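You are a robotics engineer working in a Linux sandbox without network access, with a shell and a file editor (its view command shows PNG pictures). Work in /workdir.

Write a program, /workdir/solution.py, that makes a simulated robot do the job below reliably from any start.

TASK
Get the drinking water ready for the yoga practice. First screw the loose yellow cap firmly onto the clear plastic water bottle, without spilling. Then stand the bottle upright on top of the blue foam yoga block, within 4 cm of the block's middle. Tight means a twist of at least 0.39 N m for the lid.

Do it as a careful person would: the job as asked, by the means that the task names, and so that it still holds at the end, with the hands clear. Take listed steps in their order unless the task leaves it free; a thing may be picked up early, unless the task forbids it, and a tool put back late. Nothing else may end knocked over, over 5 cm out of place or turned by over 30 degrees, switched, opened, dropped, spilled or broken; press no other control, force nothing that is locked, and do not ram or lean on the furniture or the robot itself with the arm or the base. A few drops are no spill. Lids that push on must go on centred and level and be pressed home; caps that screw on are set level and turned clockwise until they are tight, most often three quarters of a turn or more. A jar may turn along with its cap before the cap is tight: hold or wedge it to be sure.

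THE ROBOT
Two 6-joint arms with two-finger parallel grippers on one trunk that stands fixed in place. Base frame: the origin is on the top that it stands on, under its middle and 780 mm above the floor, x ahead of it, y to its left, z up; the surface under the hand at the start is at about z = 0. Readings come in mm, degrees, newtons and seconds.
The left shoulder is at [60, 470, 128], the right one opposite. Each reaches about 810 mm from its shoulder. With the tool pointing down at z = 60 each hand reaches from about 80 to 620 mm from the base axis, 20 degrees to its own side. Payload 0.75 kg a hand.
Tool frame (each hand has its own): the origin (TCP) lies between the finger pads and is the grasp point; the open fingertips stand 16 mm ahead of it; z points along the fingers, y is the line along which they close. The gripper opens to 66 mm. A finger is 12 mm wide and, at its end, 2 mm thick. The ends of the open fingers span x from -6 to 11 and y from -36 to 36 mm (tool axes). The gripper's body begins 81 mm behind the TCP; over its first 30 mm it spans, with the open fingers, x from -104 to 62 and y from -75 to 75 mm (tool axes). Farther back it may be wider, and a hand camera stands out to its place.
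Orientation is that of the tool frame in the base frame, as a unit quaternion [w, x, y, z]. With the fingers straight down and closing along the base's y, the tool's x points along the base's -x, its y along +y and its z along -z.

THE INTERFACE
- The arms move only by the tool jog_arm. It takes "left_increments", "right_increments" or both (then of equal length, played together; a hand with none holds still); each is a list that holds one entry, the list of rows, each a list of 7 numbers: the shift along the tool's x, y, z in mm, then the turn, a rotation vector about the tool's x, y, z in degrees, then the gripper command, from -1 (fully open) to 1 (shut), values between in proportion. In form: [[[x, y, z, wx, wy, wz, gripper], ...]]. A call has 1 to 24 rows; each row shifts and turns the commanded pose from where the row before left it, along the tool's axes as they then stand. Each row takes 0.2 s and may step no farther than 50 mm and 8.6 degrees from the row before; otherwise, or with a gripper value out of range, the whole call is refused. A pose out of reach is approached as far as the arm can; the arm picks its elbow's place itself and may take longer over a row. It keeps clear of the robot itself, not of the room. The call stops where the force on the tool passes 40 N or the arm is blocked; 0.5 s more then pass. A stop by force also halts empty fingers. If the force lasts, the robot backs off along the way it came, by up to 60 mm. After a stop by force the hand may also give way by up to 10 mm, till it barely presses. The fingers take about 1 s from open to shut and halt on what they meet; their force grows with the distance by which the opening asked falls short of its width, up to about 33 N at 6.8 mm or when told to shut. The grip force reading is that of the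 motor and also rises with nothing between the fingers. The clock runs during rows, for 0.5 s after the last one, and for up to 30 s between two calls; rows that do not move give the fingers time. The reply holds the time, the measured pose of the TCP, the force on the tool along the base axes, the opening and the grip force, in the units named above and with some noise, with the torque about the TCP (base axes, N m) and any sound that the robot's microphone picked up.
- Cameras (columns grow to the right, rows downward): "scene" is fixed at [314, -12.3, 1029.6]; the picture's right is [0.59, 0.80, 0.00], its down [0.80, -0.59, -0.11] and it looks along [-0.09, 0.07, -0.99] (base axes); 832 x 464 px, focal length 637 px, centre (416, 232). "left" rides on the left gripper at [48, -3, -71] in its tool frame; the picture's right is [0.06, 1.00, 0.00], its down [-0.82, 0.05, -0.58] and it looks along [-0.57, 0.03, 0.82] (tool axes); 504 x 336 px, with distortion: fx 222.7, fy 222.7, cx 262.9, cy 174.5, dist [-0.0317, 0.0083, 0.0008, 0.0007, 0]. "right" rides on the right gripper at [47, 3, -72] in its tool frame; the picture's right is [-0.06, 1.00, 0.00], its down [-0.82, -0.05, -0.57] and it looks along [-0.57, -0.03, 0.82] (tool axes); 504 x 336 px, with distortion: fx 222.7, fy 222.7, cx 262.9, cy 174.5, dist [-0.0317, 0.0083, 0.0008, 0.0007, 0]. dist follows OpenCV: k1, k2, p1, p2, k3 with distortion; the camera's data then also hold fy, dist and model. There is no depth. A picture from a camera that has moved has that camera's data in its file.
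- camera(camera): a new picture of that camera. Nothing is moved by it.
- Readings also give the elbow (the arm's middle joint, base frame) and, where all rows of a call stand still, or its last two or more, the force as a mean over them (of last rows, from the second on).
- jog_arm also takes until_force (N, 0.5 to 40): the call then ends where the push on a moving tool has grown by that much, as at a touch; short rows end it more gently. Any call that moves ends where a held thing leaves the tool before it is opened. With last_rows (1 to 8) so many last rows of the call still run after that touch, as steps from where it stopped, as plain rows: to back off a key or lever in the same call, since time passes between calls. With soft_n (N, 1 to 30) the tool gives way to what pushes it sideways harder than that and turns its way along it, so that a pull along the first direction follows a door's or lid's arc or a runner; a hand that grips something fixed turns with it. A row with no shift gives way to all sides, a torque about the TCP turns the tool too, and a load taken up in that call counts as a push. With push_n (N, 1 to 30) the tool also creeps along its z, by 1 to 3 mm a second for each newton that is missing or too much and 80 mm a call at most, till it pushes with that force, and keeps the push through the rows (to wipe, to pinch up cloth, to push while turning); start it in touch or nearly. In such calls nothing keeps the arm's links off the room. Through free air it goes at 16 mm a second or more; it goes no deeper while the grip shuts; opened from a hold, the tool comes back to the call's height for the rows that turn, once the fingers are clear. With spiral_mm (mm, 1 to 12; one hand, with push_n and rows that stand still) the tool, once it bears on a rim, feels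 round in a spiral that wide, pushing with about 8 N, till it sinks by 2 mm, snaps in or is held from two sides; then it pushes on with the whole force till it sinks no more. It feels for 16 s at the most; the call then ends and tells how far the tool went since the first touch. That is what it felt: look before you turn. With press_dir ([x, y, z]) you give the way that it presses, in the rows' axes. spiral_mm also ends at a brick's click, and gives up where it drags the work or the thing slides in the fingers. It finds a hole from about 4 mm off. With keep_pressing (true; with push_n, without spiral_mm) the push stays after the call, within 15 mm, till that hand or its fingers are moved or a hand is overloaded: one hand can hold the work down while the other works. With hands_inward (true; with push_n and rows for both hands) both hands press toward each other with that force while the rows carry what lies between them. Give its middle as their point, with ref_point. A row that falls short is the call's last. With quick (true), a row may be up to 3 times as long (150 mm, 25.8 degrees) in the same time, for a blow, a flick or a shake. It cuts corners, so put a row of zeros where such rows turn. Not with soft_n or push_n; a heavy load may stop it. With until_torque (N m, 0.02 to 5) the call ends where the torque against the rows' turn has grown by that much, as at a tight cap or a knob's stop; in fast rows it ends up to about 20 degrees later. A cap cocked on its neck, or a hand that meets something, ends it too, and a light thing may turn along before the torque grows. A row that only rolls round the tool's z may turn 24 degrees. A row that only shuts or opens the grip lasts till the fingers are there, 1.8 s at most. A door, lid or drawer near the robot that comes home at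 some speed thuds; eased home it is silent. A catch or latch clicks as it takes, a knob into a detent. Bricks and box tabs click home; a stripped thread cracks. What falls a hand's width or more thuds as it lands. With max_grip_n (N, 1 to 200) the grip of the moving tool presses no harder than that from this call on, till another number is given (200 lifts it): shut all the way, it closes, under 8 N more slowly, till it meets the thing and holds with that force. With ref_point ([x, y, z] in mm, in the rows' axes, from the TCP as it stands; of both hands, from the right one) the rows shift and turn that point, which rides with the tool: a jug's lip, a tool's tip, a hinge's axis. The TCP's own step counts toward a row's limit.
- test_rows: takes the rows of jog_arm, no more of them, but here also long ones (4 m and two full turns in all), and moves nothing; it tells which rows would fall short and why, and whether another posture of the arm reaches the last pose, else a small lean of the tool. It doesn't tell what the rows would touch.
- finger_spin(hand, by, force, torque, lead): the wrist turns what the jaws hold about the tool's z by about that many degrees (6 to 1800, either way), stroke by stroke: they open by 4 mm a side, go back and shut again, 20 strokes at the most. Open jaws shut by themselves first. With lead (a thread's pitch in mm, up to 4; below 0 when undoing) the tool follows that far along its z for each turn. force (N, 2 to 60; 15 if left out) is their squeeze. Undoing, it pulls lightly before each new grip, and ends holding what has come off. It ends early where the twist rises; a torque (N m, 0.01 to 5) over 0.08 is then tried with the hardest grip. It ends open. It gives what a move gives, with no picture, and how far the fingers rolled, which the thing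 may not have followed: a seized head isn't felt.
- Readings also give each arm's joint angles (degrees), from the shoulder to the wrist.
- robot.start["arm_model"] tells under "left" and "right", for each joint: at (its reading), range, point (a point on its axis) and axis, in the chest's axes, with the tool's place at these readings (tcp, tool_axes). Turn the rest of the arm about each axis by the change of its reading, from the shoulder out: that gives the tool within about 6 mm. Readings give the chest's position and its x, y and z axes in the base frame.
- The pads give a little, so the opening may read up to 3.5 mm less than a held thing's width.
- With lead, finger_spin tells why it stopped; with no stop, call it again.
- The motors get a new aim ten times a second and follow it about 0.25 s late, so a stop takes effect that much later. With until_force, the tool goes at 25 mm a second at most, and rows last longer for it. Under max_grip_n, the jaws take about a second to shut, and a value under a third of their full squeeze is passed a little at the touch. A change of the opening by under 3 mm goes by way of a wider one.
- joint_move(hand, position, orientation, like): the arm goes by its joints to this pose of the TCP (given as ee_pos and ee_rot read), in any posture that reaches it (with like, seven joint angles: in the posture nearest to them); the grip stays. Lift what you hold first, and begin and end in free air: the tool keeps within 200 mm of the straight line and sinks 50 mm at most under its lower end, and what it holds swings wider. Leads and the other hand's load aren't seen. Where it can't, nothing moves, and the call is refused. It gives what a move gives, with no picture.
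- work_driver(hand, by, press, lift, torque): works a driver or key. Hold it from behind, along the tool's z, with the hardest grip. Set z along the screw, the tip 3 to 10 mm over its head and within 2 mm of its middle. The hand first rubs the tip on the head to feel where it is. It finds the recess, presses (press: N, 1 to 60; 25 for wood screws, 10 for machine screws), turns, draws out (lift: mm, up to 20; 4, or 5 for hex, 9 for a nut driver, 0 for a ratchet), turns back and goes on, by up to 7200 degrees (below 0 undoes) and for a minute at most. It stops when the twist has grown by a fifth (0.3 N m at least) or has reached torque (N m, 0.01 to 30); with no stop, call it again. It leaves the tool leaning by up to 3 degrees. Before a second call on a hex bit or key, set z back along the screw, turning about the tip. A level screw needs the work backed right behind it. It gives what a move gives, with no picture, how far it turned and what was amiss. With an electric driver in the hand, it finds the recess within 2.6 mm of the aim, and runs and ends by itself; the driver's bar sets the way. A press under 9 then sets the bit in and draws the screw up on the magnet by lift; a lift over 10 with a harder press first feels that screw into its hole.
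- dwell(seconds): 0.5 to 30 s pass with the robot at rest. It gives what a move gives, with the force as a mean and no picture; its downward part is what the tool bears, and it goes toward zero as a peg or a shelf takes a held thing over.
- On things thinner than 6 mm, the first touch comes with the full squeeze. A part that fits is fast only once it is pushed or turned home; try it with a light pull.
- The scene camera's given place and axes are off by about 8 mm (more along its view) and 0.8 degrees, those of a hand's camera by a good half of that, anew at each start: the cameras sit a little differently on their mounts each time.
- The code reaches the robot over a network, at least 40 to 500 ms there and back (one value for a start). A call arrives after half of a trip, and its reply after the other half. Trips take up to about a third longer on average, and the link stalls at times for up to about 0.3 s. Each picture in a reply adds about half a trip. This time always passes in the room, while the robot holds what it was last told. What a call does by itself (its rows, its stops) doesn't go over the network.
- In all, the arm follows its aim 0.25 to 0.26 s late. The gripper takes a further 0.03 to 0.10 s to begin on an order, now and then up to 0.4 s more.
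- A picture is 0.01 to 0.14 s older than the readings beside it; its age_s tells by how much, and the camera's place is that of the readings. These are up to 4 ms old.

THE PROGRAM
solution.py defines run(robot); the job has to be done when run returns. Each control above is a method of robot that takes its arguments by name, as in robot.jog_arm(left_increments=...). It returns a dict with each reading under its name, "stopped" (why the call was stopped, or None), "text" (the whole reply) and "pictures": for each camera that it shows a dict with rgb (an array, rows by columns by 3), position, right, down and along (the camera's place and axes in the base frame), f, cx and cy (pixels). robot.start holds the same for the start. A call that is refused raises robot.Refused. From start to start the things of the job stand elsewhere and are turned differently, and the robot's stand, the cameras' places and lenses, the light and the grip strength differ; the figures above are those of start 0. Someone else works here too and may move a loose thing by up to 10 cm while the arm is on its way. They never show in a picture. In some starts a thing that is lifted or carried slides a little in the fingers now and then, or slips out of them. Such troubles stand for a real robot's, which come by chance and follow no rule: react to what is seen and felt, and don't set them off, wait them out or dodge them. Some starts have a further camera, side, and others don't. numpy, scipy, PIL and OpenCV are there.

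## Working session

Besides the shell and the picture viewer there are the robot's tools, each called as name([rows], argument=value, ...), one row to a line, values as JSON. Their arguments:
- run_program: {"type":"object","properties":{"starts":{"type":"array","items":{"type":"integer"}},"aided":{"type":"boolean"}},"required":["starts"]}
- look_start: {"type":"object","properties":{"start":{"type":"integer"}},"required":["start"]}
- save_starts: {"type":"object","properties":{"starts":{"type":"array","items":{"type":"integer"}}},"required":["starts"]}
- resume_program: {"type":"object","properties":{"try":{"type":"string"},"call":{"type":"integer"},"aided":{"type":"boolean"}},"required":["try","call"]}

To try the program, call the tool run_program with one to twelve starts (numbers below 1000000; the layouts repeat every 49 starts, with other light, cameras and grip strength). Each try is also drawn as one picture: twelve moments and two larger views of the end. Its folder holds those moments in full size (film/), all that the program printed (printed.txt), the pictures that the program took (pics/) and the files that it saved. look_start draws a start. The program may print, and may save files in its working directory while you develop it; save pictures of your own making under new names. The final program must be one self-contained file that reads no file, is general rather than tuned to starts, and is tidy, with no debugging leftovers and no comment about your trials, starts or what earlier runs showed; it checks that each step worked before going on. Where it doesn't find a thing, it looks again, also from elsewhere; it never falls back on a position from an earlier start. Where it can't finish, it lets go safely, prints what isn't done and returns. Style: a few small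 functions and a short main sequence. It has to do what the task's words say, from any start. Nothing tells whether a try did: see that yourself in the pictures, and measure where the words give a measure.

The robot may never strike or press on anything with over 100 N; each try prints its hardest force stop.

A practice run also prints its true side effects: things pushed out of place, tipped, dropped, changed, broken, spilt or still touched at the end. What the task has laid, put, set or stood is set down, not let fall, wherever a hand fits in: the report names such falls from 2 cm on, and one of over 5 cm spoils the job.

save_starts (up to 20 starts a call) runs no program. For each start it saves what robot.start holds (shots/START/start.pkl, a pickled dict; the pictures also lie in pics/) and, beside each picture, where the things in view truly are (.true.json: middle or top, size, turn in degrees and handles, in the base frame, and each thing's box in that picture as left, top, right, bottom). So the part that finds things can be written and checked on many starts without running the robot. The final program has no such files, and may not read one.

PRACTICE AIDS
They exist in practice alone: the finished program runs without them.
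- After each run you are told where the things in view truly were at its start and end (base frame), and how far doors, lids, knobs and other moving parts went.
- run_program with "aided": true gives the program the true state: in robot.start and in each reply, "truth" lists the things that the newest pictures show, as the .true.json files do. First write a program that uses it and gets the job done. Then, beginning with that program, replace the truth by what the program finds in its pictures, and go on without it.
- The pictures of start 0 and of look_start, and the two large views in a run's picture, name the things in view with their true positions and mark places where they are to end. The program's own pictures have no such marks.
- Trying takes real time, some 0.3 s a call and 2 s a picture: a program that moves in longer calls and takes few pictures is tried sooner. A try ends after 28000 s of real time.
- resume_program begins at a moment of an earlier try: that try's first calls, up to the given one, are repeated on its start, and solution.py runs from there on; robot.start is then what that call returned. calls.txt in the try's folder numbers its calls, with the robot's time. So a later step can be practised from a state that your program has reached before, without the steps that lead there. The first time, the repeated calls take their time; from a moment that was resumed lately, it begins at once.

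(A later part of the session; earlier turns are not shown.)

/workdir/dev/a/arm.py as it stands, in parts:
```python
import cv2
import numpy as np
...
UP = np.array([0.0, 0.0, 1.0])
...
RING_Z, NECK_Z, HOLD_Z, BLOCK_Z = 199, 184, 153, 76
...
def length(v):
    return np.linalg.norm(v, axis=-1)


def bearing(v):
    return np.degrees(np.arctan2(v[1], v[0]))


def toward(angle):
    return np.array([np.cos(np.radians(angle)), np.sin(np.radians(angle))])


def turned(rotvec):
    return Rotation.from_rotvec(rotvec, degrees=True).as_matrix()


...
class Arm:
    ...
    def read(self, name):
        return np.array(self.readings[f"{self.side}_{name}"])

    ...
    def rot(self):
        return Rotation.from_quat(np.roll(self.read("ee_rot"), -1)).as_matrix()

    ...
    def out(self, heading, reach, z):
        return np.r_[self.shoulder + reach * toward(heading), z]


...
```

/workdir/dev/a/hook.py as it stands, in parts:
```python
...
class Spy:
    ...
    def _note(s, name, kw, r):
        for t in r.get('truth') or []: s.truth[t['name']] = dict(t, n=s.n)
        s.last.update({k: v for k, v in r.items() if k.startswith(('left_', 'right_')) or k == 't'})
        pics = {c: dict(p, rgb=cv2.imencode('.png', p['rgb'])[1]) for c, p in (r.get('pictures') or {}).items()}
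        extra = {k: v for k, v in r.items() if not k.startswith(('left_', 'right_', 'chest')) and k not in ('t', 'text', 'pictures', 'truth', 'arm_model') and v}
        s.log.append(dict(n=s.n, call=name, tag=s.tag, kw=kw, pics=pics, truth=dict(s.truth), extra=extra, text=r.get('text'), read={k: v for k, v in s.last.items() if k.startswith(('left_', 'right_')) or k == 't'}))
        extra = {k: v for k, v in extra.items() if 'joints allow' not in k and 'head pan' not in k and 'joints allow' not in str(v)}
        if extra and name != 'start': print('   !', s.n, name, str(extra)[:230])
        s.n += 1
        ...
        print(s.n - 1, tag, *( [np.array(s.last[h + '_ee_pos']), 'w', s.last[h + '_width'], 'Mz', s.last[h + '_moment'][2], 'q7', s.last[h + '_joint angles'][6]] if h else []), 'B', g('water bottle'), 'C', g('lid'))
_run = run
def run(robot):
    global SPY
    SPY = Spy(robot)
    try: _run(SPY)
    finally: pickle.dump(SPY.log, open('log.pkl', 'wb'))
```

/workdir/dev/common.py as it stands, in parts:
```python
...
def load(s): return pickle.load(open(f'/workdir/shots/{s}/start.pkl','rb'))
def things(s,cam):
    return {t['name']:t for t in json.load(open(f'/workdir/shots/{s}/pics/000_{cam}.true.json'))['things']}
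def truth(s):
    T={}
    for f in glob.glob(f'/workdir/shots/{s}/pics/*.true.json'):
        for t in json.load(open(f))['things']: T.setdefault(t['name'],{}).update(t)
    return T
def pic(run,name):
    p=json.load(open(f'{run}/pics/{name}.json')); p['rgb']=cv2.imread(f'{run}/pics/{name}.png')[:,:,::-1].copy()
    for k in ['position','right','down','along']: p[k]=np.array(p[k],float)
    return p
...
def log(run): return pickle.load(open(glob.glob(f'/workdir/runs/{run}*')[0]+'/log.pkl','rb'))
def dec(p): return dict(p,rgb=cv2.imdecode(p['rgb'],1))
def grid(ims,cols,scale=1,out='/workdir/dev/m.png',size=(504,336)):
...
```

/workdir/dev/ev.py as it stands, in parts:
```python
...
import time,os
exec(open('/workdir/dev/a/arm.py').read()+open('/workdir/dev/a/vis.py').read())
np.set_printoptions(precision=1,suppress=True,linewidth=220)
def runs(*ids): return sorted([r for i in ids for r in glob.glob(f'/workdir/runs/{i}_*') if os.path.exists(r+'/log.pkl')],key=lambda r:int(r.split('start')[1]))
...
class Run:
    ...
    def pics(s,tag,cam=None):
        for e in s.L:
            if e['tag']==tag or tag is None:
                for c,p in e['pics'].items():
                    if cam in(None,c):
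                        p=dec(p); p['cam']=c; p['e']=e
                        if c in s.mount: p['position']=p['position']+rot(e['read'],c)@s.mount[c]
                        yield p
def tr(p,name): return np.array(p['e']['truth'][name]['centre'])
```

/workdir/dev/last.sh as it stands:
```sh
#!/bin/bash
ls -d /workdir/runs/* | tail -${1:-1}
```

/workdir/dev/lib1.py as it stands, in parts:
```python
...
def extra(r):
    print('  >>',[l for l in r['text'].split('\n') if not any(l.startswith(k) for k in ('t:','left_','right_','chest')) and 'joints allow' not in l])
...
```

View /workdir/dev/m.png

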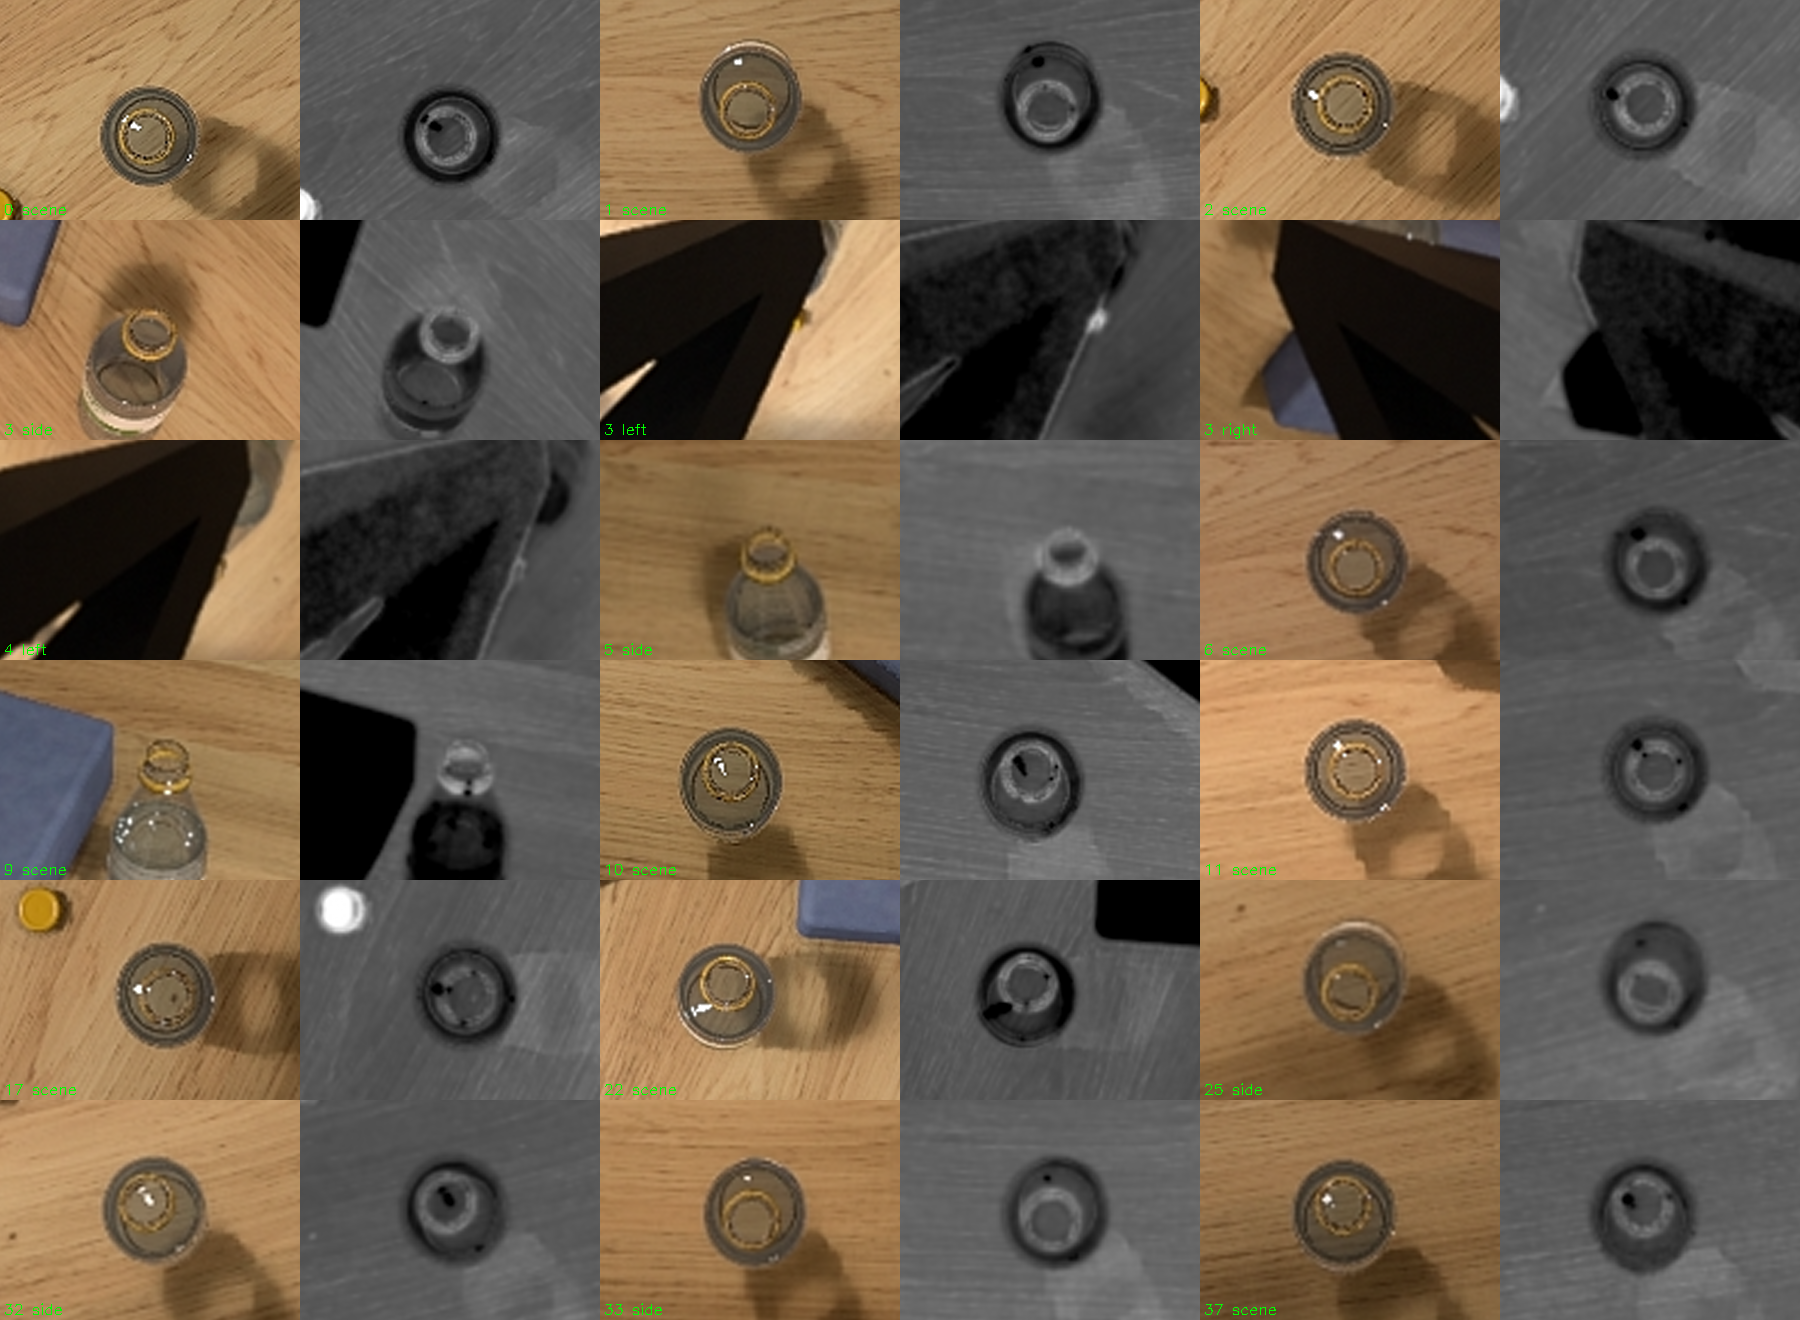

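```bash
cd /workdir/dev/a; export OMP_NUM_THREADS=1 OPENBLAS_NUM_THREADS=1; cat > vis.py <<'EOF'


def project(pic, points):
    """Pixel places of points given in the base frame."""
    c = (points - pic["position"]) @ np.transpose([pic["right"], pic["down"], pic["along"]])
    xy = c[..., :2] / np.maximum(c[..., 2:], 1)
    r2 = np.minimum((xy ** 2).sum(-1, keepdims=True), 4)
    k1, k2 = pic.get("dist", [0, 0])[:2]
    return xy * (1 + k1 * r2 + k2 * r2 ** 2) * [pic["f"], pic.get("fy", pic["f"])] + [pic["cx"], pic["cy"]]


def sample(pic, image, points):
    """Values of an image at points given in the base frame; NaN outside it."""
    u, v = np.moveaxis(project(pic, points), -1, 0)
    return map_coordinates(image, [v, u], order=1, cval=np.nan)


def lattice(spread, step):
    """Points of a regular grid round the origin."""
    ticks = [np.arange(-(s // d), s // d + 1) * d for s, d in zip(spread, np.broadcast_to(step, len(spread)))]
    return np.stack(np.meshgrid(*ticks), -1).reshape(-1, len(spread))


def channels(pic):
    return cv2.split(cv2.GaussianBlur(pic["rgb"].astype(np.float32), (0, 0), 0.6))


def yellowness(pic):
    red, green, blue = channels(pic)
    return np.clip(((np.minimum(green, 0.85 * red) - blue) / (green + 25) - 0.05) / 0.65, 0, 1)


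def greyness(pic):
    """High on the clear bottle, low on wood, NaN on dark and on blue things."""
    red, green, blue = channels(pic)
    return np.where((red > 45) & (blue < 1.05 * red), 1 - 2 * yellowness(pic), np.nan)


def blueness(pic):
    """1 on the block, -1 on the table, 0 on the dark arms."""
    red, green, blue = channels(pic)
    return np.clip(12 * (blue - red) / (green + 25) + 0.3, -1, 1) * np.clip((np.maximum(red, blue) - 35) / 20, 0, 1)


Round = namedtuple("Round", "colour z radius half_height arc edge hollow")
RING = Round(yellowness, 196, 15.5, 2.5, 105, 0.8, True)
CAP = Round(yellowness, 6.5, 15.5, 5.5, 173, 0.8, False)
BODY = Round(greyness, 75, 31, 66, 173, 3, False)


def outline_fit(pic, image, shape, places):
    """How well, from 0 to 1, an upright cylinder's outline shows at each place (x, y, z, sideways lean)."""
    centre, lean = places[:, None, :3], np.radians(places[:, None, 3:])
    view = pic["position"] - centre
    near, above = unit(view * [1, 1, 0]), np.sign(view[..., 2:])
    up = UP * np.cos(lean) + np.cross(UP, near) * np.sin(lean)
    angles = np.radians(np.linspace(-shape.arc, shape.arc, 25))[:, None]
    radial = near * np.cos(angles) + np.cross(up, near) * np.sin(angles)
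    facing = np.clip(((radial * view).sum(-1, keepdims=True) - shape.radius) / 10, -1, 1)
    edge = centre + shape.radius * radial - shape.half_height * facing * above * up
    gap = np.maximum(shape.edge, length(view)[..., None] / pic["f"])
    outward = gap * above * unit(np.cross(np.cross(up, radial), view))
    contrast = np.nan_to_num(sample(pic, image, edge - outward) - sample(pic, image, edge + outward))
    middle = np.nan_to_num(sample(pic, image, centre + 0.3 * shape.radius * radial[:, ::4])).mean(1)
    filling = np.minimum(1, 2 - 2 * middle) if shape.hollow else middle if shape.colour is yellowness else 1
    return np.clip(contrast / 0.3, -1, 1).mean(1) * filling


def find_round(pic, shape, guess, spread, height=0):
    """Best fit of a round thing within spread (sideways) and height of a guess: score, centre and lean."""
    image = shape.colour(pic)
    view = guess - pic["position"]
    step = shape.radius / 6
    stride = np.clip(step * length(view) / (abs(view[2]) + 1), step, length(view) / 20)
    points = guess + lattice((spread, spread, height), (stride, step, step)) @ turned([0, 0, bearing(view)]).T
    reach = 2 * int(20 * pic["f"] / length(view)) + 1
    points = points[sample(pic, cv2.dilate(np.nan_to_num(image), np.ones((reach, reach))), points) > 0.5]
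    if len(points) == 0:
        return 0, guess, 0
    places = np.vstack([np.c_[points, np.full(len(points), lean)] for lean in ((-6, 0, 6) if height else (0,))])
    for size in (1, 1, 1, 0.6, 0.6, 0.4, 0.25, 0.15, 0):
        parts = np.array_split(places, len(places) // 4000 + 1)
        scores = np.concatenate([outline_fit(pic, image, shape, part) for part in parts])
        index = (scores / length(places[:, :3] - pic["position"]) ** (0.8 if height else 0)).argmax()
        best = places[index]
        view = best[:3] - pic["position"]
        across = 0.6 * unit(np.cross(UP, view))
        axes = np.c_[[across, np.cross(across, unit(view)), view / 40, 0 * UP], [0, 0, 0, 1.5]] if height else np.eye(4)[:2]
        places = best + size * lattice([2] * len(axes), 1) @ axes
    return scores[index], best[:3], best[3]


def find_block(pic, guess, spread):
    """Best fit of the block's footprint near a guess: the share of it that is seen, and its middle."""
    cells = guess + lattice([spread + 140] * 2, 4)
    image, n = blueness(pic), int(len(cells) ** 0.5)
    foot, top = (np.nan_to_num(sample(pic, image, np.c_[cells, np.full(n * n, z)])) for z in (2, BLOCK_Z - 2))
    footprint, best = np.minimum(foot, top).reshape(n, n), (0, guess)
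    for yaw in range(0, 180, 5):
        sides = lattice([140, 140], 4) @ np.transpose([toward(yaw), toward(yaw + 90)])
        kernel = (np.abs(sides) < [114, 75]).all(1).reshape(71, 71)
        scores = cv2.filter2D(footprint, -1, kernel / kernel.sum(), borderType=cv2.BORDER_CONSTANT).ravel()
        if scores.max() > best[0]:
            best = scores.max(), cells[scores > scores.max() - 0.01].mean(0)
    return best


def mount_offset(pic, pos, rot, width):
    """Where a hand camera truly sits against its given place, in tool axes, from the open fingertips."""
    points, normals = [], []
    for s in (1, -1):
        y = s * width / 2
        for a, b, normal, n in (((-1, y, 16), (-6.4, y, -14), (-0.7, -0.7 * s, 0), 12),
                                ((8.6, y + 2.15 * s, 16), (14.6, y + 15 * s, -14), (0.7, 0, 0.7), 12),
                                ((-1, y, 16), (8.6, y, 16), (0, -s, 0), 6)):
            points += [np.add(a, np.subtract(b, a) * part) for part in np.linspace(0.12, 0.88, n)]
            normals += [normal] * n
    dark = np.log(np.clip(pic["rgb"].max(2).astype(np.float32), 25, 120))
    best = np.zeros(3)
    for spread, step, gap in ((14, 2, 2), (3, 1, 1), (1, 0.33, 0.6), (0.4, 0.1, 0.6)):
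        offsets = best + lattice([spread] * 3, step)
        image = cv2.GaussianBlur(dark, (0, 0), max(gap, 0.8))
        outside, inside = (sample(pic, image, pos + (points + side * np.array(normals) - offsets[:, None]) @ rot.T)
                           for side in (gap, -gap))
        fingers = np.clip(outside - inside, -1, 1).reshape(len(offsets), 2, -1).mean(2)
        best = offsets[(fingers.min(1) + 0.5 * fingers.mean(1)).argmax()]
    return best
EOF
python3 - <<'EOF'
s=open('arm.py').read()
s=s.replace("import cv2","from collections import namedtuple\n\nimport cv2",1).replace("def bearing(v):","def unit(v):\n    return v / length(v)[..., None]\n\n\ndef bearing(v):")
open('arm.py','w').write(s)
EOF
cd ..; cat > t4.py <<'EOF'
from ev import *
import ev,sys
for a in sys.argv[1:]: exec(a,ev.__dict__)
from multiprocessing import Pool
def one(path):
    r=Run(path); out={'ring':'','body':'','block':''}
    for p in r.pics('lookout'):
        for k,name,sh in(('ring','water bottle',ev.RING),('body','water bottle',ev.BODY),('block','foam yoga block',None)):
            s,x=find_round(p,sh,np.array([320.,-70,sh.z]),280)[:2] if sh else find_block(p,np.array([300.,170]),280); d=length(x[:2]-tr(p,name)[:2])
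            out[k]+=f" {p['cam'][:2]}{d:3.0f}/{s*100:2.0f}{'*' if d>60 and s>0 else ' '}"
    return f"{r.start:2d} {out['ring']:41s}|{out['body']:41s}|{out['block']}"
t=time.time(); print('\n'.join(Pool(2).map(one,runs('014','015')))); print(time.time()-t)
EOF
python3 t4.py
```

```text
 0  sc 14/44  le 18/78  ri  2/99            | sc 17/100  le 17/100  ri  5/56          | sc 24/91  le 19/79  ri  6/16 
 1  sc  3/36  le  4/77  ri 14/70            | sc  2/98  le 10/78  ri 11/91            | sc  3/94  le 14/35  ri221/ 0*
 2  sc  7/49  le 14/51  ri  0/68            | sc  6/86  le 12/70  ri  6/92            | sc  7/83  le 28/40  ri496/ 1*
 3  sc 19/80  si  4/62  le199/51* ri440/21* | sc 25/94  si  4/73  le  6/56  ri 42/46  | sc 18/62  si  2/82  le  8/83  ri111/ 2*
 4  sc 17/63  le278/29* ri165/20*           | sc 18/99  le 26/57  ri 13/42            | sc 25/79  le 12/49  ri421/ 0*
 5  sc 14/85  si 13/59  le 26/53  ri 18/69  | sc  9/88  si 10/49  le 30/86  ri 21/85  | sc725/ 0* si 14/80  le 35/32  ri 58/17 
 6  sc190/15* le 16/58  ri 16/81            | sc 10/82  le 14/87  ri 23/91            | sc 11/77  le 15/51  ri 26/12 
 7  sc  8/52  le154/37* ri 11/95            | sc 11/99  le 31/59  ri 16/44            | sc 12/93  le 29/80  ri470/ 1*
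 8  sc  4/75  si 19/96  le 20/54  ri 15/76  | sc  7/90  si  9/52  le 23/69  ri 16/62  | sc  6/84  si 25/35  le 12/33  ri 59/ 7 
 9  sc  9/53  si483/28* le 23/63  ri 45/97  | sc  6/98  si  7/87  le 19/95  ri 43/44  | sc 10/80  si  9/87  le 30/92  ri163/ 6*
10  sc 10/39  le  6/65  ri 27/70            | sc  9/97  le 13/91  ri 34/88            | sc 10/90  le 14/66  ri 33/ 9 
11  sc237/39* le 60/81* ri 12/79            | sc  4/82  le 47/89  ri 13/100           | sc  5/82  le 28/74  ri 13/34 
13  sc  9/79  le 50/50  ri 22/58            | sc  7/95  le 59/76  ri 28/88            | sc 11/81  le 91/19* ri 36/17 
15  sc 14/67  le 36/54  ri 25/79            | sc 13/97  le 41/74  ri 30/83            | sc 11/77  le 19/73  ri 31/25 
17  sc326/39* le 71/41* ri  7/62            | sc 12/93  le 36/72  ri 10/73            | sc  8/82  le 11/73  ri 27/47 
19  sc  2/81  si 85/43* le 46/45  ri  5/82  | sc  3/97  si  3/100  le 22/38  ri  5/42 | sc  1/79  si  1/88  le 15/79  ri361/13*
20  sc  4/72  si358/43* le189/43* ri 27/71  | sc  9/47  si 10/65  le274/26* ri 59/42  | sc  6/79  si 12/87  le 19/86  ri 26/62 
21  sc 13/74  si144/13* le 43/77  ri208/18* | sc 18/53  si 15/99  le 50/90  ri 13/75  | sc 14/73  si 17/91  le 44/66  ri 17/54 
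22  sc 12/46  le339/37* ri  7/90            | sc 15/93  le 27/48  ri 12/50            | sc 17/87  le 15/59  ri 44/22 
25  sc  9/68  si274/38* le 34/54  ri 31/69  | sc  4/39  si  2/87  le 37/80  ri 38/67  | sc  3/70  si  2/80  le 22/44  ri478/ 0*
32  sc  7/52  si119/23* le 43/49  ri 10/74  | sc  7/86  si  5/91  le 42/94  ri 11/98  | sc  9/79  si  5/82  le 30/78  ri448/ 0*
33  sc 24/81  si  3/39  le 27/50  ri 37/76  | sc 21/90  si  4/96  le 34/73  ri 44/81  | sc 18/84  si  6/79  le 89/ 9* ri 51/13 
37  sc208/27* le 18/68  ri 10/66            | sc  6/97  le 19/91  ri  5/100           | sc  9/85  le  5/31  ri 18/ 3 
38  sc  2/60  si115/13* le 26/55  ri 18/71  | sc  0/71  si  2/66  le 52/61  ri 22/76  | sc  4/67  si  2/87  le 32/78  ri 29/78 
13.291165113449097
```

```bash
cd /workdir/dev/a; cat > arm.py <<'EOF'
"""Screws the yellow cap onto the water bottle and stands the bottle on the yoga block.

The left hand, held level, carries and steadies the bottle; the right hand, pointing down, handles the cap.
Lengths are in mm, angles in degrees, places in the base frame.
"""
from collections import namedtuple

import cv2
import numpy as np
from scipy.ndimage import map_coordinates
from scipy.spatial.transform import Rotation

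UP = np.array([0.0, 0.0, 1.0])
SHOULDER = {"left": np.array([60.0, 470.0]), "right": np.array([60.0, -470.0])}
WORK_AREA = np.array([300.0, -70.0])
OPEN = 66
BLOCK_Z = 76
STILL = [0] * 6


class Failed(Exception):
    """A step did not work."""


def length(v):
    return np.linalg.norm(v, axis=-1)


def unit(v):
    return v / length(v)[..., None]


def bearing(v):
    return np.degrees(np.arctan2(v[1], v[0]))


def toward(angle):
    return np.array([np.cos(np.radians(angle)), np.sin(np.radians(angle))])


def turned(rotvec):
    return Rotation.from_rotvec(rotvec, degrees=True).as_matrix()


def tool(yaw, pitch):
    """Tool axes for a heading and a pitch (0 is level, 90 straight down)."""
    return turned([0, 0, yaw]) @ turned([0, 90 + pitch, 0])


def level(place):
    """Level axes for the left hand; near its shoulder they turn, to keep the elbow from swinging back."""
    away = place[:2] - SHOULDER["left"]
    return tool(bearing(away) - np.clip((400 - length(away)) / 3, 0, 50), 0)


class Arm:
    """One arm, steered by its readings. lean is the hand's measured tilt against them, in the arm's own axes."""

    def __init__(self, robot, side, readings):
        self.robot, self.side, self.readings = robot, side, readings
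        self.shoulder, self.opening, self.lean = SHOULDER[side], OPEN, np.zeros(3)
        self.mount = mount_offset(readings["pictures"][side], self.pos, self.rot, self.read("width"))

    def read(self, name):
        return np.array(self.readings[f"{self.side}_{name}"])

    @property
    def pos(self):
        return self.read("ee_pos")

    @property
    def rot(self):
        return Rotation.from_quat(np.roll(self.read("ee_rot"), -1)).as_matrix()

    @property
    def tilt(self):
        return turned(turned([0, 0, self.heading(self.pos)]) @ self.lean)

    def heading(self, place):
        return bearing(place[:2] - self.shoulder)

    def out(self, heading, reach, z):
        return np.r_[self.shoulder + reach * toward(heading), z]

    def jog(self, rows, **options):
        rows = [[*map(float, row), 1 - 2 * self.opening / OPEN] for row in rows]
        for i in range(0, len(rows), 24):
            reply = self.robot.jog_arm(**{f"{self.side}_increments": [rows[i:i + 24]]}, **options)
            self.readings.update(reply)
            if reply["stopped"]:
                return reply["stopped"]

    def shift(self, delta, turn=(0, 0, 0), pace=30, **options):
        """Shifts and turns the hand, both in base axes, by at most pace mm a row."""
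        n = int(max(length(delta) / pace, length(turn) / min(7, pace / 3))) + 1
        step, twist = np.divide(delta, n), np.divide(turn, n)
        axes = [turned(twist * i) @ self.rot for i in range(n)]
        return self.jog([[*step @ a, *twist @ a] for a in axes], **options)

    def move(self, pos, rot, within=1.5, pace=30):
        """Goes to a pose, and corrects what the soft joints leave over."""
        for _ in range(7):
            delta = pos - self.pos
            turn = Rotation.from_matrix(rot @ (self.tilt @ self.rot).T).as_rotvec(degrees=True)
            if length(delta) < within and length(turn) < max(1, within / 2):
                return
            stopped = self.shift(delta, turn, pace)
            if stopped:
                raise Failed(stopped)

    def roll_to(self, angle):
        """Turns the last joint to an angle."""
        turn = angle - self.read("joint angles")[6]
        n = int(abs(turn) / 20) + 1
        self.jog([[0, 0, 0, 0, 0, turn / n]] * n)

    def swing_level(self, pos):
        """Goes by the joints to a level pose, as rows would flip the wrist on the way."""
        heading = self.heading(pos)
        quat = np.roll(Rotation.from_matrix(tool(heading, 0)).as_quat(), 1)
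        self.readings.update(self.robot.joint_move(hand=self.side, position=pos.tolist(), orientation=quat.tolist(),
                                                   like=[-float(heading), -20, 0, 140, 0, -30, 0]))

    def grip(self, opening):
        self.opening = opening
        self.jog([STILL] * 2)
        return self.read("width")

    def look(self):
        """A picture from the hand, with the camera's place put right."""
        pic = dict(self.robot.camera(camera=self.side)["pictures"][self.side])
        pic["position"] = self.pos + self.tilt @ (pic["position"] - self.pos + self.rot @ self.mount)
        pic.update({axis: self.tilt @ pic[axis] for axis in ("right", "down", "along")})
        return pic
EOF
cat > seq.py <<'EOF'


def lookout(arm, heading=52):
    """Draws a downward hand back to where it overlooks the table and hides little of it."""
    heading *= -np.sign(arm.shoulder[1])
    arm.move(arm.out(heading, 260, 380), tool(heading, 75), within=15, pace=45)


def views(right):
    """Pictures from the fixed cameras and the right hand, again and again with that arm elsewhere."""
    for heading in (52, 75, 25, 0):
        lookout(right, heading)
        for name in ("scene", "side"):
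            if name in right.robot.start["pictures"]:
                yield right.robot.camera(camera=name)["pictures"][name]
        yield right.look()


def survey(right, name, shape, least):
    """Rough place of a thing on the table."""
    for pic in views(right):
        if shape is None:
            score, place = find_block(pic, WORK_AREA + [0, 240], 280)
        else:
            score, place, _ = find_round(pic, shape, np.r_[WORK_AREA, shape.z], 300)
        note('survey', name, score, place)
        if score > least:
            return place[:2]
    raise Failed(f"the {name} was not found")


def see_ring(left, ring, spread, height):
    """Place of the neck ring as the level left hand sees it; also trues up that hand's roll."""
    score, ring, lean = find_round(left.look(), RING, ring, spread, height)
    note('ring', score, ring, 'lean', lean, 'rel', (ring - left.pos) @ level(ring))
    if score < 0.6:
        raise Failed("the left hand does not see the bottle's neck")
    return ring, lean


def face_neck(left, ring, back, below, spread, within):
    """Lines the open left hand up with the neck, a given way behind and below its ring."""
    for _ in range(4):
        axes = level(ring)
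        left.move(ring - back * axes[:, 2] - below * UP, axes, within=within / 2, pace=10 + back / 5)
        before, (ring, lean) = ring, see_ring(left, ring, spread, min(spread, 35))
        if back > 0:
            left.lean[0] -= lean / 3
        if length((ring - before) @ axes * [0.5, 1, 0.5]) < within:
            break
    return ring


def reach_neck(left, ring):
    """Brings the open left fingers round the neck from afar."""
    for back, spread, within in ((150, 130, 20), (70, 110, 6), (35, 25, 4), (0, 15, 3)):
        ring = face_neck(left, ring, back, 3, spread, within)
    return ring


def ring_height(left):
    """Height of the ring of the held bottle above the left TCP."""
    pic, heights = left.look(), np.arange(-30, 15, 0.5)
    places = np.c_[left.pos + np.outer(heights, UP), 0 * heights]
    scores = outline_fit(pic, yellowness(pic), RING._replace(arc=50, hollow=True), places)
    note('height', heights[scores.argmax()], scores.max(), left.pos, left.read('width'))
    return heights[scores.argmax()]


def grip_neck(left, ring):
    left.move(ring, level(ring), within=2, pace=10)
    if not 18 < left.grip(0) < 34:
        raise Failed("the left fingers missed the neck")


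def set_down(left):
    """Lowers the bottle till it stands, and lets go."""
    left.shift([0, 0, -50], pace=3, until_force=8)
    note('down', left.pos)
    left.grip(OPEN)


def slide_over(left, ring, goal):
    """Carries the open bottle just clear of the table, in short stages; sets it down where it slips."""
    for _ in range(5):
        grip_neck(left, ring)
        standing, held = left.pos[2], ring_height(left)
        place = np.r_[left.pos[:2], standing + 14]
        left.move(place, level(place), within=3, pace=6)
        while ring_height(left) > held - 6 and length(goal - place[:2]) > 1:
            ahead = goal - place[:2]
            place[:2] += ahead * min(1, 20 / length(ahead))
            left.move(place, level(place), within=5, pace=7)
        set_down(left)
        ring = face_neck(left, np.r_[left.pos[:2], ring[2]], 0, 3, 25, 3)
        if length(goal - ring[:2]) < 20:
            return ring
    raise Failed("the bottle keeps slipping")


def work_spot(bottle, cap, block):
    """The nearest place for the bottle that both hands reach well and that leaves room round the cap."""
    spots = bottle + lattice([260, 260], 5)
    path = bottle + np.linspace(0.2, 1, 5)[:, None, None] * (spots - bottle)
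    reach = np.maximum(0, [length(spots - SHOULDER["right"]) - 440, length(spots - SHOULDER["left"]) - 710]).sum(0)
    crowding = np.maximum(0, [140 - length(spots - cap), 190 - length(spots), 75 - length(path - cap).min(0),
                              175 - length(path - block).min(0)]).sum(0)
    return spots[(length(spots - bottle) + 10 * reach + 20 * crowding).argmin()]


def steady(left, ring):
    """Holds the bottle down by its shoulder, clear of the right hand."""
    for below, within in ((24, 2.5), (40, 1.5)):
        ring = np.r_[face_neck(left, ring, 0, below, 10, within)[:2], ring[2]]
    if not 38 < left.grip(0) < 62:
        raise Failed("the left fingers missed the bottle")
    left.shift([0, 0, -8])
    note('steady', left.pos, left.read('width'))
    return ring


def see_cap(right, cap, spread):
    score, cap, _ = find_round(right.look(), CAP, cap, spread)
    note('cap', score, cap)
    if score < 0.6:
        raise Failed("the right hand does not see the cap")
    return cap


def pick_cap(right, cap, bottle):
    """Finds the cap from two heights, which also gives the hand's tilt, and takes it from above."""
    cap = np.r_[cap, CAP.z]
    roll = np.clip((right.heading(cap) - bearing(cap[:2] - bottle) + 180) % 360 - 180, -140, 140)
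    axes = tool(right.heading(cap) - roll, 90)
    right.move(cap + 270 * UP, tool(right.heading(cap), 90), within=15)
    right.roll_to(roll)
    right.move(cap + 165 * UP, axes, within=3)
    high = see_cap(right, cap, 130)
    if length(high - cap) > 25:
        right.move(high + 165 * UP, axes, within=3)
        high = see_cap(right, high, 25)
    if length(high[:2] - bottle) < 110:
        raise Failed("the cap lies too near the bottle")
    right.move(high + 45 * UP, axes)
    cap = see_cap(right, high, 18)
    slope = np.degrees((high - cap) / 120) @ turned([0, 0, right.heading(cap)])
    right.lean += [-slope[1], slope[0], 0]
    note('lean', right.lean)
    right.grip(50)
    for _ in range(2):
        right.move(cap + 24 * UP, axes, pace=10)
        cap = see_cap(right, cap, 12)
    right.move(cap + 24 * UP, axes, within=1, pace=10)
    right.jog([STILL] * 8, push_n=4)
    note('touch', right.pos)
    width = right.grip(0)
    note('capgrip', right.pos, width)
    if not 26 < width < 35:
        raise Failed("the right fingers missed the cap")
    right.move(np.r_[cap[:2], 270], axes, within=10, pace=20)


def seat_cap(right, bottle):
    """Lines the held cap up with the neck and feels it onto the rim."""
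    ring, spread = np.r_[bottle, RING.z], 60
    right.roll_to(-140)
    axes = tool(right.heading(ring) + 140, 90)
    for aside, above in ((40, 80), (30, 60), (24, 50)):
        right.move(ring - aside * axes[:, 0] + above * UP, axes, pace=20)
        score, ring, _ = find_round(right.look(), RING, ring, spread)
        note('top', score, ring)
        if score < 0.55:
            raise Failed("the right hand does not see the neck")
        spread = 15
    right.move(ring + 42 * UP, axes, within=1, pace=10)
    note('above', right.pos); right.look(); LEFT.look(); note('above', right.pos)
    right.jog([STILL] * 5, push_n=8, spiral_mm=5)
    right.look(); LEFT.look(); note('seated', right.pos)


def twist(right):
    return abs(right.read("moment")[2])


def screw_cap(right):
    """Turns the cap till it is tight, taking a new grip where the wrist runs out."""
    total, peak, nudges = 0, 0, 0
    while peak < 0.65 and nudges < 15:
        if right.read("joint angles")[6] > 150:
            right.grip(46)
            right.roll_to(-60)
            right.grip(0)
        angle = right.read("joint angles")[6]
        if twist(right) < 0.25:
            right.jog([[0, 0, 0, 0, 0, 6]] * int(min(24, (165 - angle) / 6)), until_torque=0.2, push_n=5)
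        else:
            right.jog([[0, 0, 0, 0, 0, 3]])
            nudges += 1
        total += right.read("joint angles")[6] - angle
        peak = max(peak, twist(right))
        right.look(); note('turn', total, right.pos, right.read('moment')[2], LEFT.read('moment')[2], right.read('width'), LEFT.read('width'))
        if total > 900:
            raise Failed("the cap does not take the thread")
    right.jog([[0, 0, 0, 0, 0, -10]])
    right.grip(50)
    right.shift(50 * UP, pace=15)
    right.roll_to(0)
    right.grip(OPEN)


def way_to_block(right, cap):
    """Way from the capped bottle to the block's middle, both taken from one picture."""
    for pic in views(right):
        cap_score, top, _ = find_round(pic, CAP, cap, 70)
        block_score, block = find_block(pic, WORK_AREA + [0, 240], 280)
        note('way', cap_score, top, block_score, block)
        if cap_score > 0.55 and block_score > 0.4:
            return block - top[:2]
    raise Failed("the bottle and the block were not seen together")


def stand_on_block(left, right, ring):
    left.shift(8 * UP)
    left.grip(OPEN)
    left.move(ring - 3 * UP, level(ring), within=3, pace=10)
    left.look(); note('free')
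    way = way_to_block(right, np.r_[ring[:2], 211])
    grip_neck(left, ring)
    ring_height(left)
    lift = BLOCK_Z + 25
    place = left.pos + lift * UP
    left.move(place, level(place), within=5, pace=12)
    for _ in range(4):
        place[:2] += way
        left.move(place, level(place), within=3, pace=15)
        ring_height(left)
        way = way_to_block(right, np.r_[place[:2], 211 + lift])
        note('over', left.pos, way)
        if length(way) < 10:
            break
    set_down(left)
    left.look()
    left.move(place + 50 * UP, level(place), within=8, pace=15)
    left.move(left.out(-15, 440, 380), tool(-15, 0), within=15)
    note('end', way_to_block(right, np.r_[place[:2], 211 + BLOCK_Z]))


def run(robot):
    global LEFT
    readings = dict(robot.start)
    left, right = Arm(robot, "left", readings), Arm(robot, "right", readings)
    LEFT = left
    lookout(left)
    bottle, cap, block = survey(right, "bottle", BODY, 0.6), survey(right, "cap", CAP, 0.7), survey(right, "block", None, 0.45)
    left.swing_level(left.out(left.heading(bottle), 330, 200))
    ring = reach_neck(left, np.r_[bottle, RING.z])
    spot = work_spot(bottle, cap, block)
    note('spot', spot)
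    if length(spot - bottle) > 15:
        ring = slide_over(left, ring, ring[:2] + spot - bottle)
        bottle = spot
    ring = steady(left, ring)
    pick_cap(right, cap, bottle)
    seat_cap(right, bottle)
    screw_cap(right)
    stand_on_block(left, right, ring)
EOF
python3 - <<'EOF'
s=open('hook.py').read()
s=s.split("_run = run")[0]+'''_run = run
NOTES = []
def note(tag, *a):
    g = lambda k: '%s %s/%s' % (np.array(SPY.truth[k]['centre']).astype(int), SPY.truth[k].get('tilt'), int(SPY.truth[k].get('yaw', 0))) if k in SPY.truth else ''
    line = ' '.join([str(SPY.n - 1), tag] + ['%.2f' % x if isinstance(x, (float, np.floating)) or getattr(x, 'ndim', 1) == 0 else str(x) for x in a]) + ' | B %s C %s' % (g('water bottle'), g('lid'))
    if tag in ('way', 'over', 'end'): line += ' K ' + g('foam yoga block')
    NOTES.append(line); SPY.log[-1]['tag'] = SPY.log[-1]['tag'] or tag; SPY.log[-1].setdefault('notes', []).append((tag, a))
def run(robot):
    global SPY
    SPY = Spy(robot); SPY.tag = ''
    try: _run(SPY)
    except Exception as e:
        import traceback; NOTES.append(traceback.format_exc()); print('CRASH', SPY.n, repr(e)[:150], [f.name for f in traceback.extract_tb(e.__traceback__)][2:])
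    finally:
        pickle.dump(SPY.log, open('log.pkl', 'wb')); open('notes.txt', 'w').write('\\n'.join(NOTES) + '\\n')
'''
s=s.replace("print('   !', s.n, name, str(extra)[:230])","NOTES.append('   ! %d %s %s' % (s.n, name, str(extra.get('stopped') or extra)[:260]))")
open('hook.py','w').write(s)
EOF
cat > ../build.sh <<'EOF'
#!/bin/bash
cd /workdir/dev/a; cat arm.py vis.py seq.py hook.py > /workdir/solution.py; python3 -m pyflakes /workdir/solution.py 2>/dev/null || python3 -m py_compile /workdir/solution.py
EOF
chmod +x ../build.sh; ../build.sh
```

```text
(no output)
```

run_program(starts=[0], aided=true)

```text
start 0: the program ran to its end; ended at 19 s after 14 calls; force stops 0; side effects: none; picture: runs/016_start0/film.png
truly, at the start (base frame, mm): water bottle middle [303.0, -24.0, 107.0], turned 123.0 degrees; foam yoga block middle [409.0, 196.0, 38.0], turned -73.0 degrees; lid middle [280.0, -150.0, 7.0], turned -90.0 degrees
truly, at the end (base frame, mm): water bottle middle [303.0, -24.0, 107.0], turned 123.0 degrees; foam yoga block middle [409.0, 196.0, 38.0], turned -73.0 degrees; lid middle [280.0, -150.0, 7.0], turned -90.0 degrees
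CRASH 15 Failed("the left hand does not see the bottle's neck") ['reach_neck', 'face_neck', 'see_ring']
```

```bash
cd /workdir; cat $(dev/last.sh)/notes.txt
```

```text
3 survey bottle 1.00 [314.4 -36.4  75. ] | B [303 -24 107] 0/123 C [ 280 -150    7] 0/-90
4 survey cap 0.99 [ 291.5 -161.8    6.5] | B [303 -24 107] 0/123 C [ 280 -150    7] 0/-90
5 survey block 0.91 [428. 182.] | B [303 -24 107] 0/123 C [ 280 -150    7] 0/-90
8 ring 0.86 [297.8 -18.2 217.9] lean -2.78 rel [-21.5  -0.7 131.7] | B [303 -24 107] 0/123 C [ 280 -150    7] 0/-90
11 ring 0.69 [222.    5.9 202.2] lean -6.45 rel [ 13.9 -57.3  20.4] | B [303 -24 107] 0/123 C [ 280 -150    7] 0/-90
14 ring 0.43 [147.   85.7 174.3] lean 6.38 rel [ 24.9 -47.9 -23.1] | B [303 -24 107] 0/123 C [ 280 -150    7] 0/-90
Traceback (most recent call last):
  File "solution.py", line 562, in run
    try: _run(SPY)
         ~~~~^^^^^
  File "solution.py", line 517, in run
    ring = reach_neck(left, np.r_[bottle, RING.z])
  File "solution.py", line 318, in reach_neck
    ring = face_neck(left, ring, back, 3, spread, within)
  File "solution.py", line 307, in face_neck
    before, (ring, lean) = ring, see_ring(left, ring, spread, min(spread, 35))
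                                 ~~~~~~~~^^^^^^^^^^^^^^^^^^^^^^^^^^^^^^^^^^^^^
  File "solution.py", line 298, in see_ring
    raise Failed("the left hand does not see the bottle's neck")
<run_path>.Failed: the left hand does not see the bottle's neck
```

```bash
cd /workdir/dev; cat > t6.py <<'EOF'
import sys
from ev import *
# show notes' places on their pictures: run:n,n ...
ims=[]
for a in sys.argv[2:]:
    run,ns=a.split(':'); L=log(run)
    for n in ns.split(','):
        e=L[int(n)]
        for c,p in e['pics'].items():
            p=dec(p); im=p['rgb'].copy(); y=np.repeat((yellowness(p)*255).astype(np.uint8)[...,None],3,2)
            ims+=[(im,f'{run}:{n}')]+([(y,'')] if 'y' in sys.argv[1] else [])
grid(ims,int(sys.argv[1].strip('y')),1)
EOF
python3 t6.py 4y 016:8,11
```

```text
(no output)
```

View /workdir/dev/m.png

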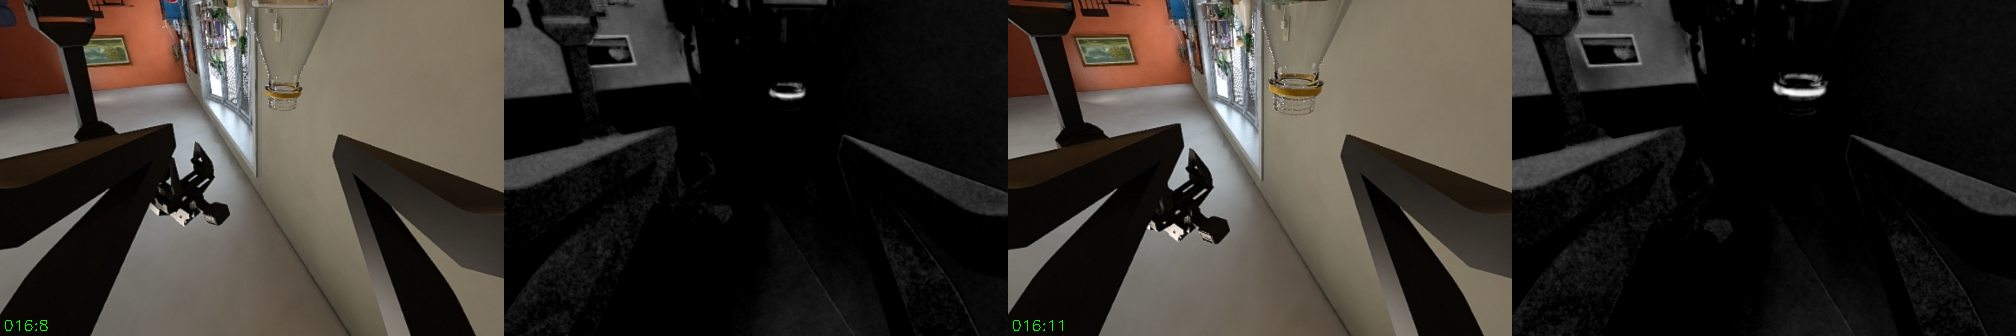

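```bash
cd /workdir/dev; export OMP_NUM_THREADS=1 OPENBLAS_NUM_THREADS=1; python3 - <<'EOF'
s=open('a/vis.py').read()
s=s.replace("    return np.clip(((np.minimum(green, 0.85 * red) - blue) / (green + 25) - 0.05) / 0.65, 0, 1)",
"    yellow = np.minimum.reduce([green, 0.85 * red, 2.7 * green - red]) - blue\n    return np.clip((yellow / (green + 25) - 0.05) / 0.65, 0, 1)")
s=s.replace("    for size in (1, 1, 1, 0.6, 0.6, 0.4, 0.25, 0.15, 0):","    for stage, size in enumerate(SIZES):")
s=s.replace("** (0.8 if height else 0)","** (W1 if stage else W0)")
s=s.replace("def find_round","SIZES, W0, W1 = (3, 2, 2, 1, 1, 0.6, 0.4, 0.2, 0), 0.3, 0.9\ndef find_round")
open('a/vis.py','w').write(s)
EOF
cat > t2.py <<'EOF'
from ev import *
import ev,sys
for a in sys.argv[2:]: exec(a,ev.__dict__)
from multiprocessing import Pool
def one(path):
    r=Run(path); out=[]
    for tag,sp in(('back150',130),('back70',110),('back0',40)):
        p=next(r.pics(tag,'left')); B=np.r_[tr(p,'water bottle')[:2],196]; t=time.time()
        s,x,l=find_round(p,ev.RING,B,sp,35); h=bearing(B[:2]-SHOULDER['left'])
        out.append([*((x-B)@turned([0,0,h])),l,s*10,p['e']['truth']['water bottle']['tilt']])
    return r.start,np.array(out)
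t=time.time(); R=Pool(2).map(one,runs('014','015'))
if sys.argv[1]=='v':
    for s,o in R: print(s,*o[:,:5],o[2,5])
A=np.array([o for s,o in R]); ok=A[:,2,5]<.5
print(sys.argv[2:],'depth mean',A[:,0,0].mean().round(1),A[:,1,0].mean().round(1),A[ok,2,0].mean().round(1),'sd',A[:,0,0].std().round(1),A[:,1,0].std().round(1),A[ok,2,0].std().round(1),'sd diff',(A[ok,1,0]-A[ok,2,0]).std().round(1),'lean diff',(A[:,0,3]-A[:,1,3]).std().round(1),(A[ok,1,3]-A[ok,2,3]).std().round(1),'min score',A[:,:2,4].min().round(1),'z',A[ok,2,2].mean().round(1),int(time.time()-t),'s')
EOF
for a in "" "W0=0" "W0=.6" "W1=1.1" "RING=RING._replace(arc=95)"; do python3 t2.py q "$a"; done
```

```text
[''] depth mean 0.2 -3.6 -1.2 sd 9.0 4.2 2.3 sd diff 2.9 lean diff 2.3 1.5 min score 7.8 z -0.9 28 s
['W0=0'] depth mean 4.1 -3.6 -0.8 sd 15.7 4.2 2.8 sd diff 2.5 lean diff 3.0 3.1 min score 8.0 z -0.5 25 s
['W0=.6'] depth mean 0.0 -3.6 -1.2 sd 9.0 4.2 2.3 sd diff 2.9 lean diff 2.3 1.5 min score 7.8 z -0.9 24 s
['W1=1.1'] depth mean -2.7 -3.9 -1.3 sd 5.7 4.2 2.3 sd diff 3.1 lean diff 2.1 1.7 min score 7.6 z -1.0 25 s
['RING=RING._replace(arc=95)'] depth mean -2.3 -3.5 -1.8 sd 4.9 4.2 2.6 sd diff 2.6 lean diff 1.9 2.8 min score 8.4 z -1.8 28 s
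```

```bash
cd /workdir/dev; sed -i 's/0.3, 0.9$/0.4, 1.0/; s/2.5, 105, 0.8, True/2.5, 100, 0.8, True/' a/vis.py; ./build.sh
```

```text
(no output)
```

run_program(starts=[0], aided=true)

```text
start 0: the program ran to its end; ended at 41 s after 36 calls; force stops 0; side effects: none; picture: runs/017_start0/film.png
truly, at the start (base frame, mm): water bottle middle [303.0, -24.0, 107.0], turned 123.0 degrees; foam yoga block middle [409.0, 196.0, 38.0], turned -73.0 degrees; lid middle [280.0, -150.0, 7.0], turned -90.0 degrees
truly, at the end (base frame, mm): water bottle middle [277.0, -33.0, 107.0], turned 124.0 degrees; foam yoga block middle [409.0, 196.0, 38.0], turned -73.0 degrees; lid middle [280.0, -150.0, 7.0], turned -90.0 degrees
CRASH 37 Failed('stopped in row 1 (left hand): the held thing left the tool; the commanded pose is now the measured one') ['slide_over', 'move']
```

```bash
cd /workdir; cat $(dev/last.sh)/notes.txt
```

```text
3 survey bottle 1.00 [316.4 -32.4  75. ] | B [303 -24 107] 0/123 C [ 280 -150    7] 0/-90
4 survey cap 0.99 [ 291.4 -161.6    6.5] | B [303 -24 107] 0/123 C [ 280 -150    7] 0/-90
5 survey block 0.91 [428. 182.] | B [303 -24 107] 0/123 C [ 280 -150    7] 0/-90
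8 ring 0.89 [296.3 -15.  216.9] lean -3.90 rel [-20.2  -4.2 130.8] | B [303 -24 107] 0/123 C [ 280 -150    7] 0/-90
11 ring 0.87 [294.9 -20.1 218.3] lean -2.40 rel [-3.5 -4.7 72.6] | B [303 -24 107] 0/123 C [ 280 -150    7] 0/-90
14 ring 0.87 [292.4 -19.9 217. ] lean 1.50 rel [-2.6 -2.6 32.9] | B [303 -24 107] 0/123 C [ 280 -150    7] 0/-90
16 ring 0.85 [293.6 -29.5 221.7] lean 1.20 rel [-7.9 -2.8  7.8] | B [302 -25 107] 1/123 C [ 280 -150    7] 0/-90
24 ring 0.82 [288.6 -23.5 217.4] lean -2.70 rel [-2.  -1.2 -7.8] | B [301 -25 107] 1/123 C [ 280 -150    7] 0/-90
28 ring 0.80 [283.8 -21.4 217.6] lean 0.90 rel [-3.1 -2.3 -3.1] | B [299 -24 107] 2/123 C [ 280 -150    7] 0/-90
30 ring 0.80 [281.6 -19.9 217.4] lean 1.50 rel [-2.5 -2.  -3.2] | B [297 -23 108] 3/123 C [ 280 -150    7] 0/-90
30 spot [196.4 -52.4] | B [297 -23 108] 3/123 C [ 280 -150    7] 0/-90
33 height 5.00 0.15 [280.2 -20.  218.3] 23.90 | B [285 -26 109] 10/122 C [ 280 -150    7] 0/-90
   ! 36 jog_arm stopped in row 1 (left hand): the held thing left the tool; the commanded pose is now the measured one
Traceback (most recent call last):
  File "solution.py", line 564, in run
    try: _run(SPY)
         ~~~~^^^^^
  File "solution.py", line 523, in run
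    ring = slide_over(left, ring, ring[:2] + spot - bottle)
  File "solution.py", line 352, in slide_over
    left.move(place, level(place), within=3, pace=6)
    ~~~~~~~~~^^^^^^^^^^^^^^^^^^^^^^^^^^^^^^^^^^^^^^^
  File "solution.py", line 109, in move
    raise Failed(stopped)
<run_path>.Failed: stopped in row 1 (left hand): the held thing left the tool; the commanded pose is now the measured one
```

```bash
cd /workdir/dev; export OMP_NUM_THREADS=1; cat > t7.py <<'EOF'
from ev import *
for s in (0,8):
    d=load(s); print([mount_offset(d['pictures'][h],np.array(d[h+'_ee_pos']),rot(d,h),d[h+'_width']) for h in('left','right')])
EOF
python3 t7.py; sed -i 's/fingers = np.clip(outside - inside, -1, 1)/fingers = np.clip(np.nan_to_num(outside - inside), -1, 1)/' a/vis.py; python3 t7.py; ./build.sh
```

```text
[array([-18.4, -18.4,   5.6]), array([-18.4, -18.4,   3.6])]
[array([-18.4, -18.4,   5.6]), array([-18.4, -18.4,   3.6])]
[array([-3.2,  3.8,  6.1]), array([ 2.5, -4. ,  0.2])]
[array([ 3.9, -1.9, -4.1]), array([ 3.3,  0.2, -3.3])]
```

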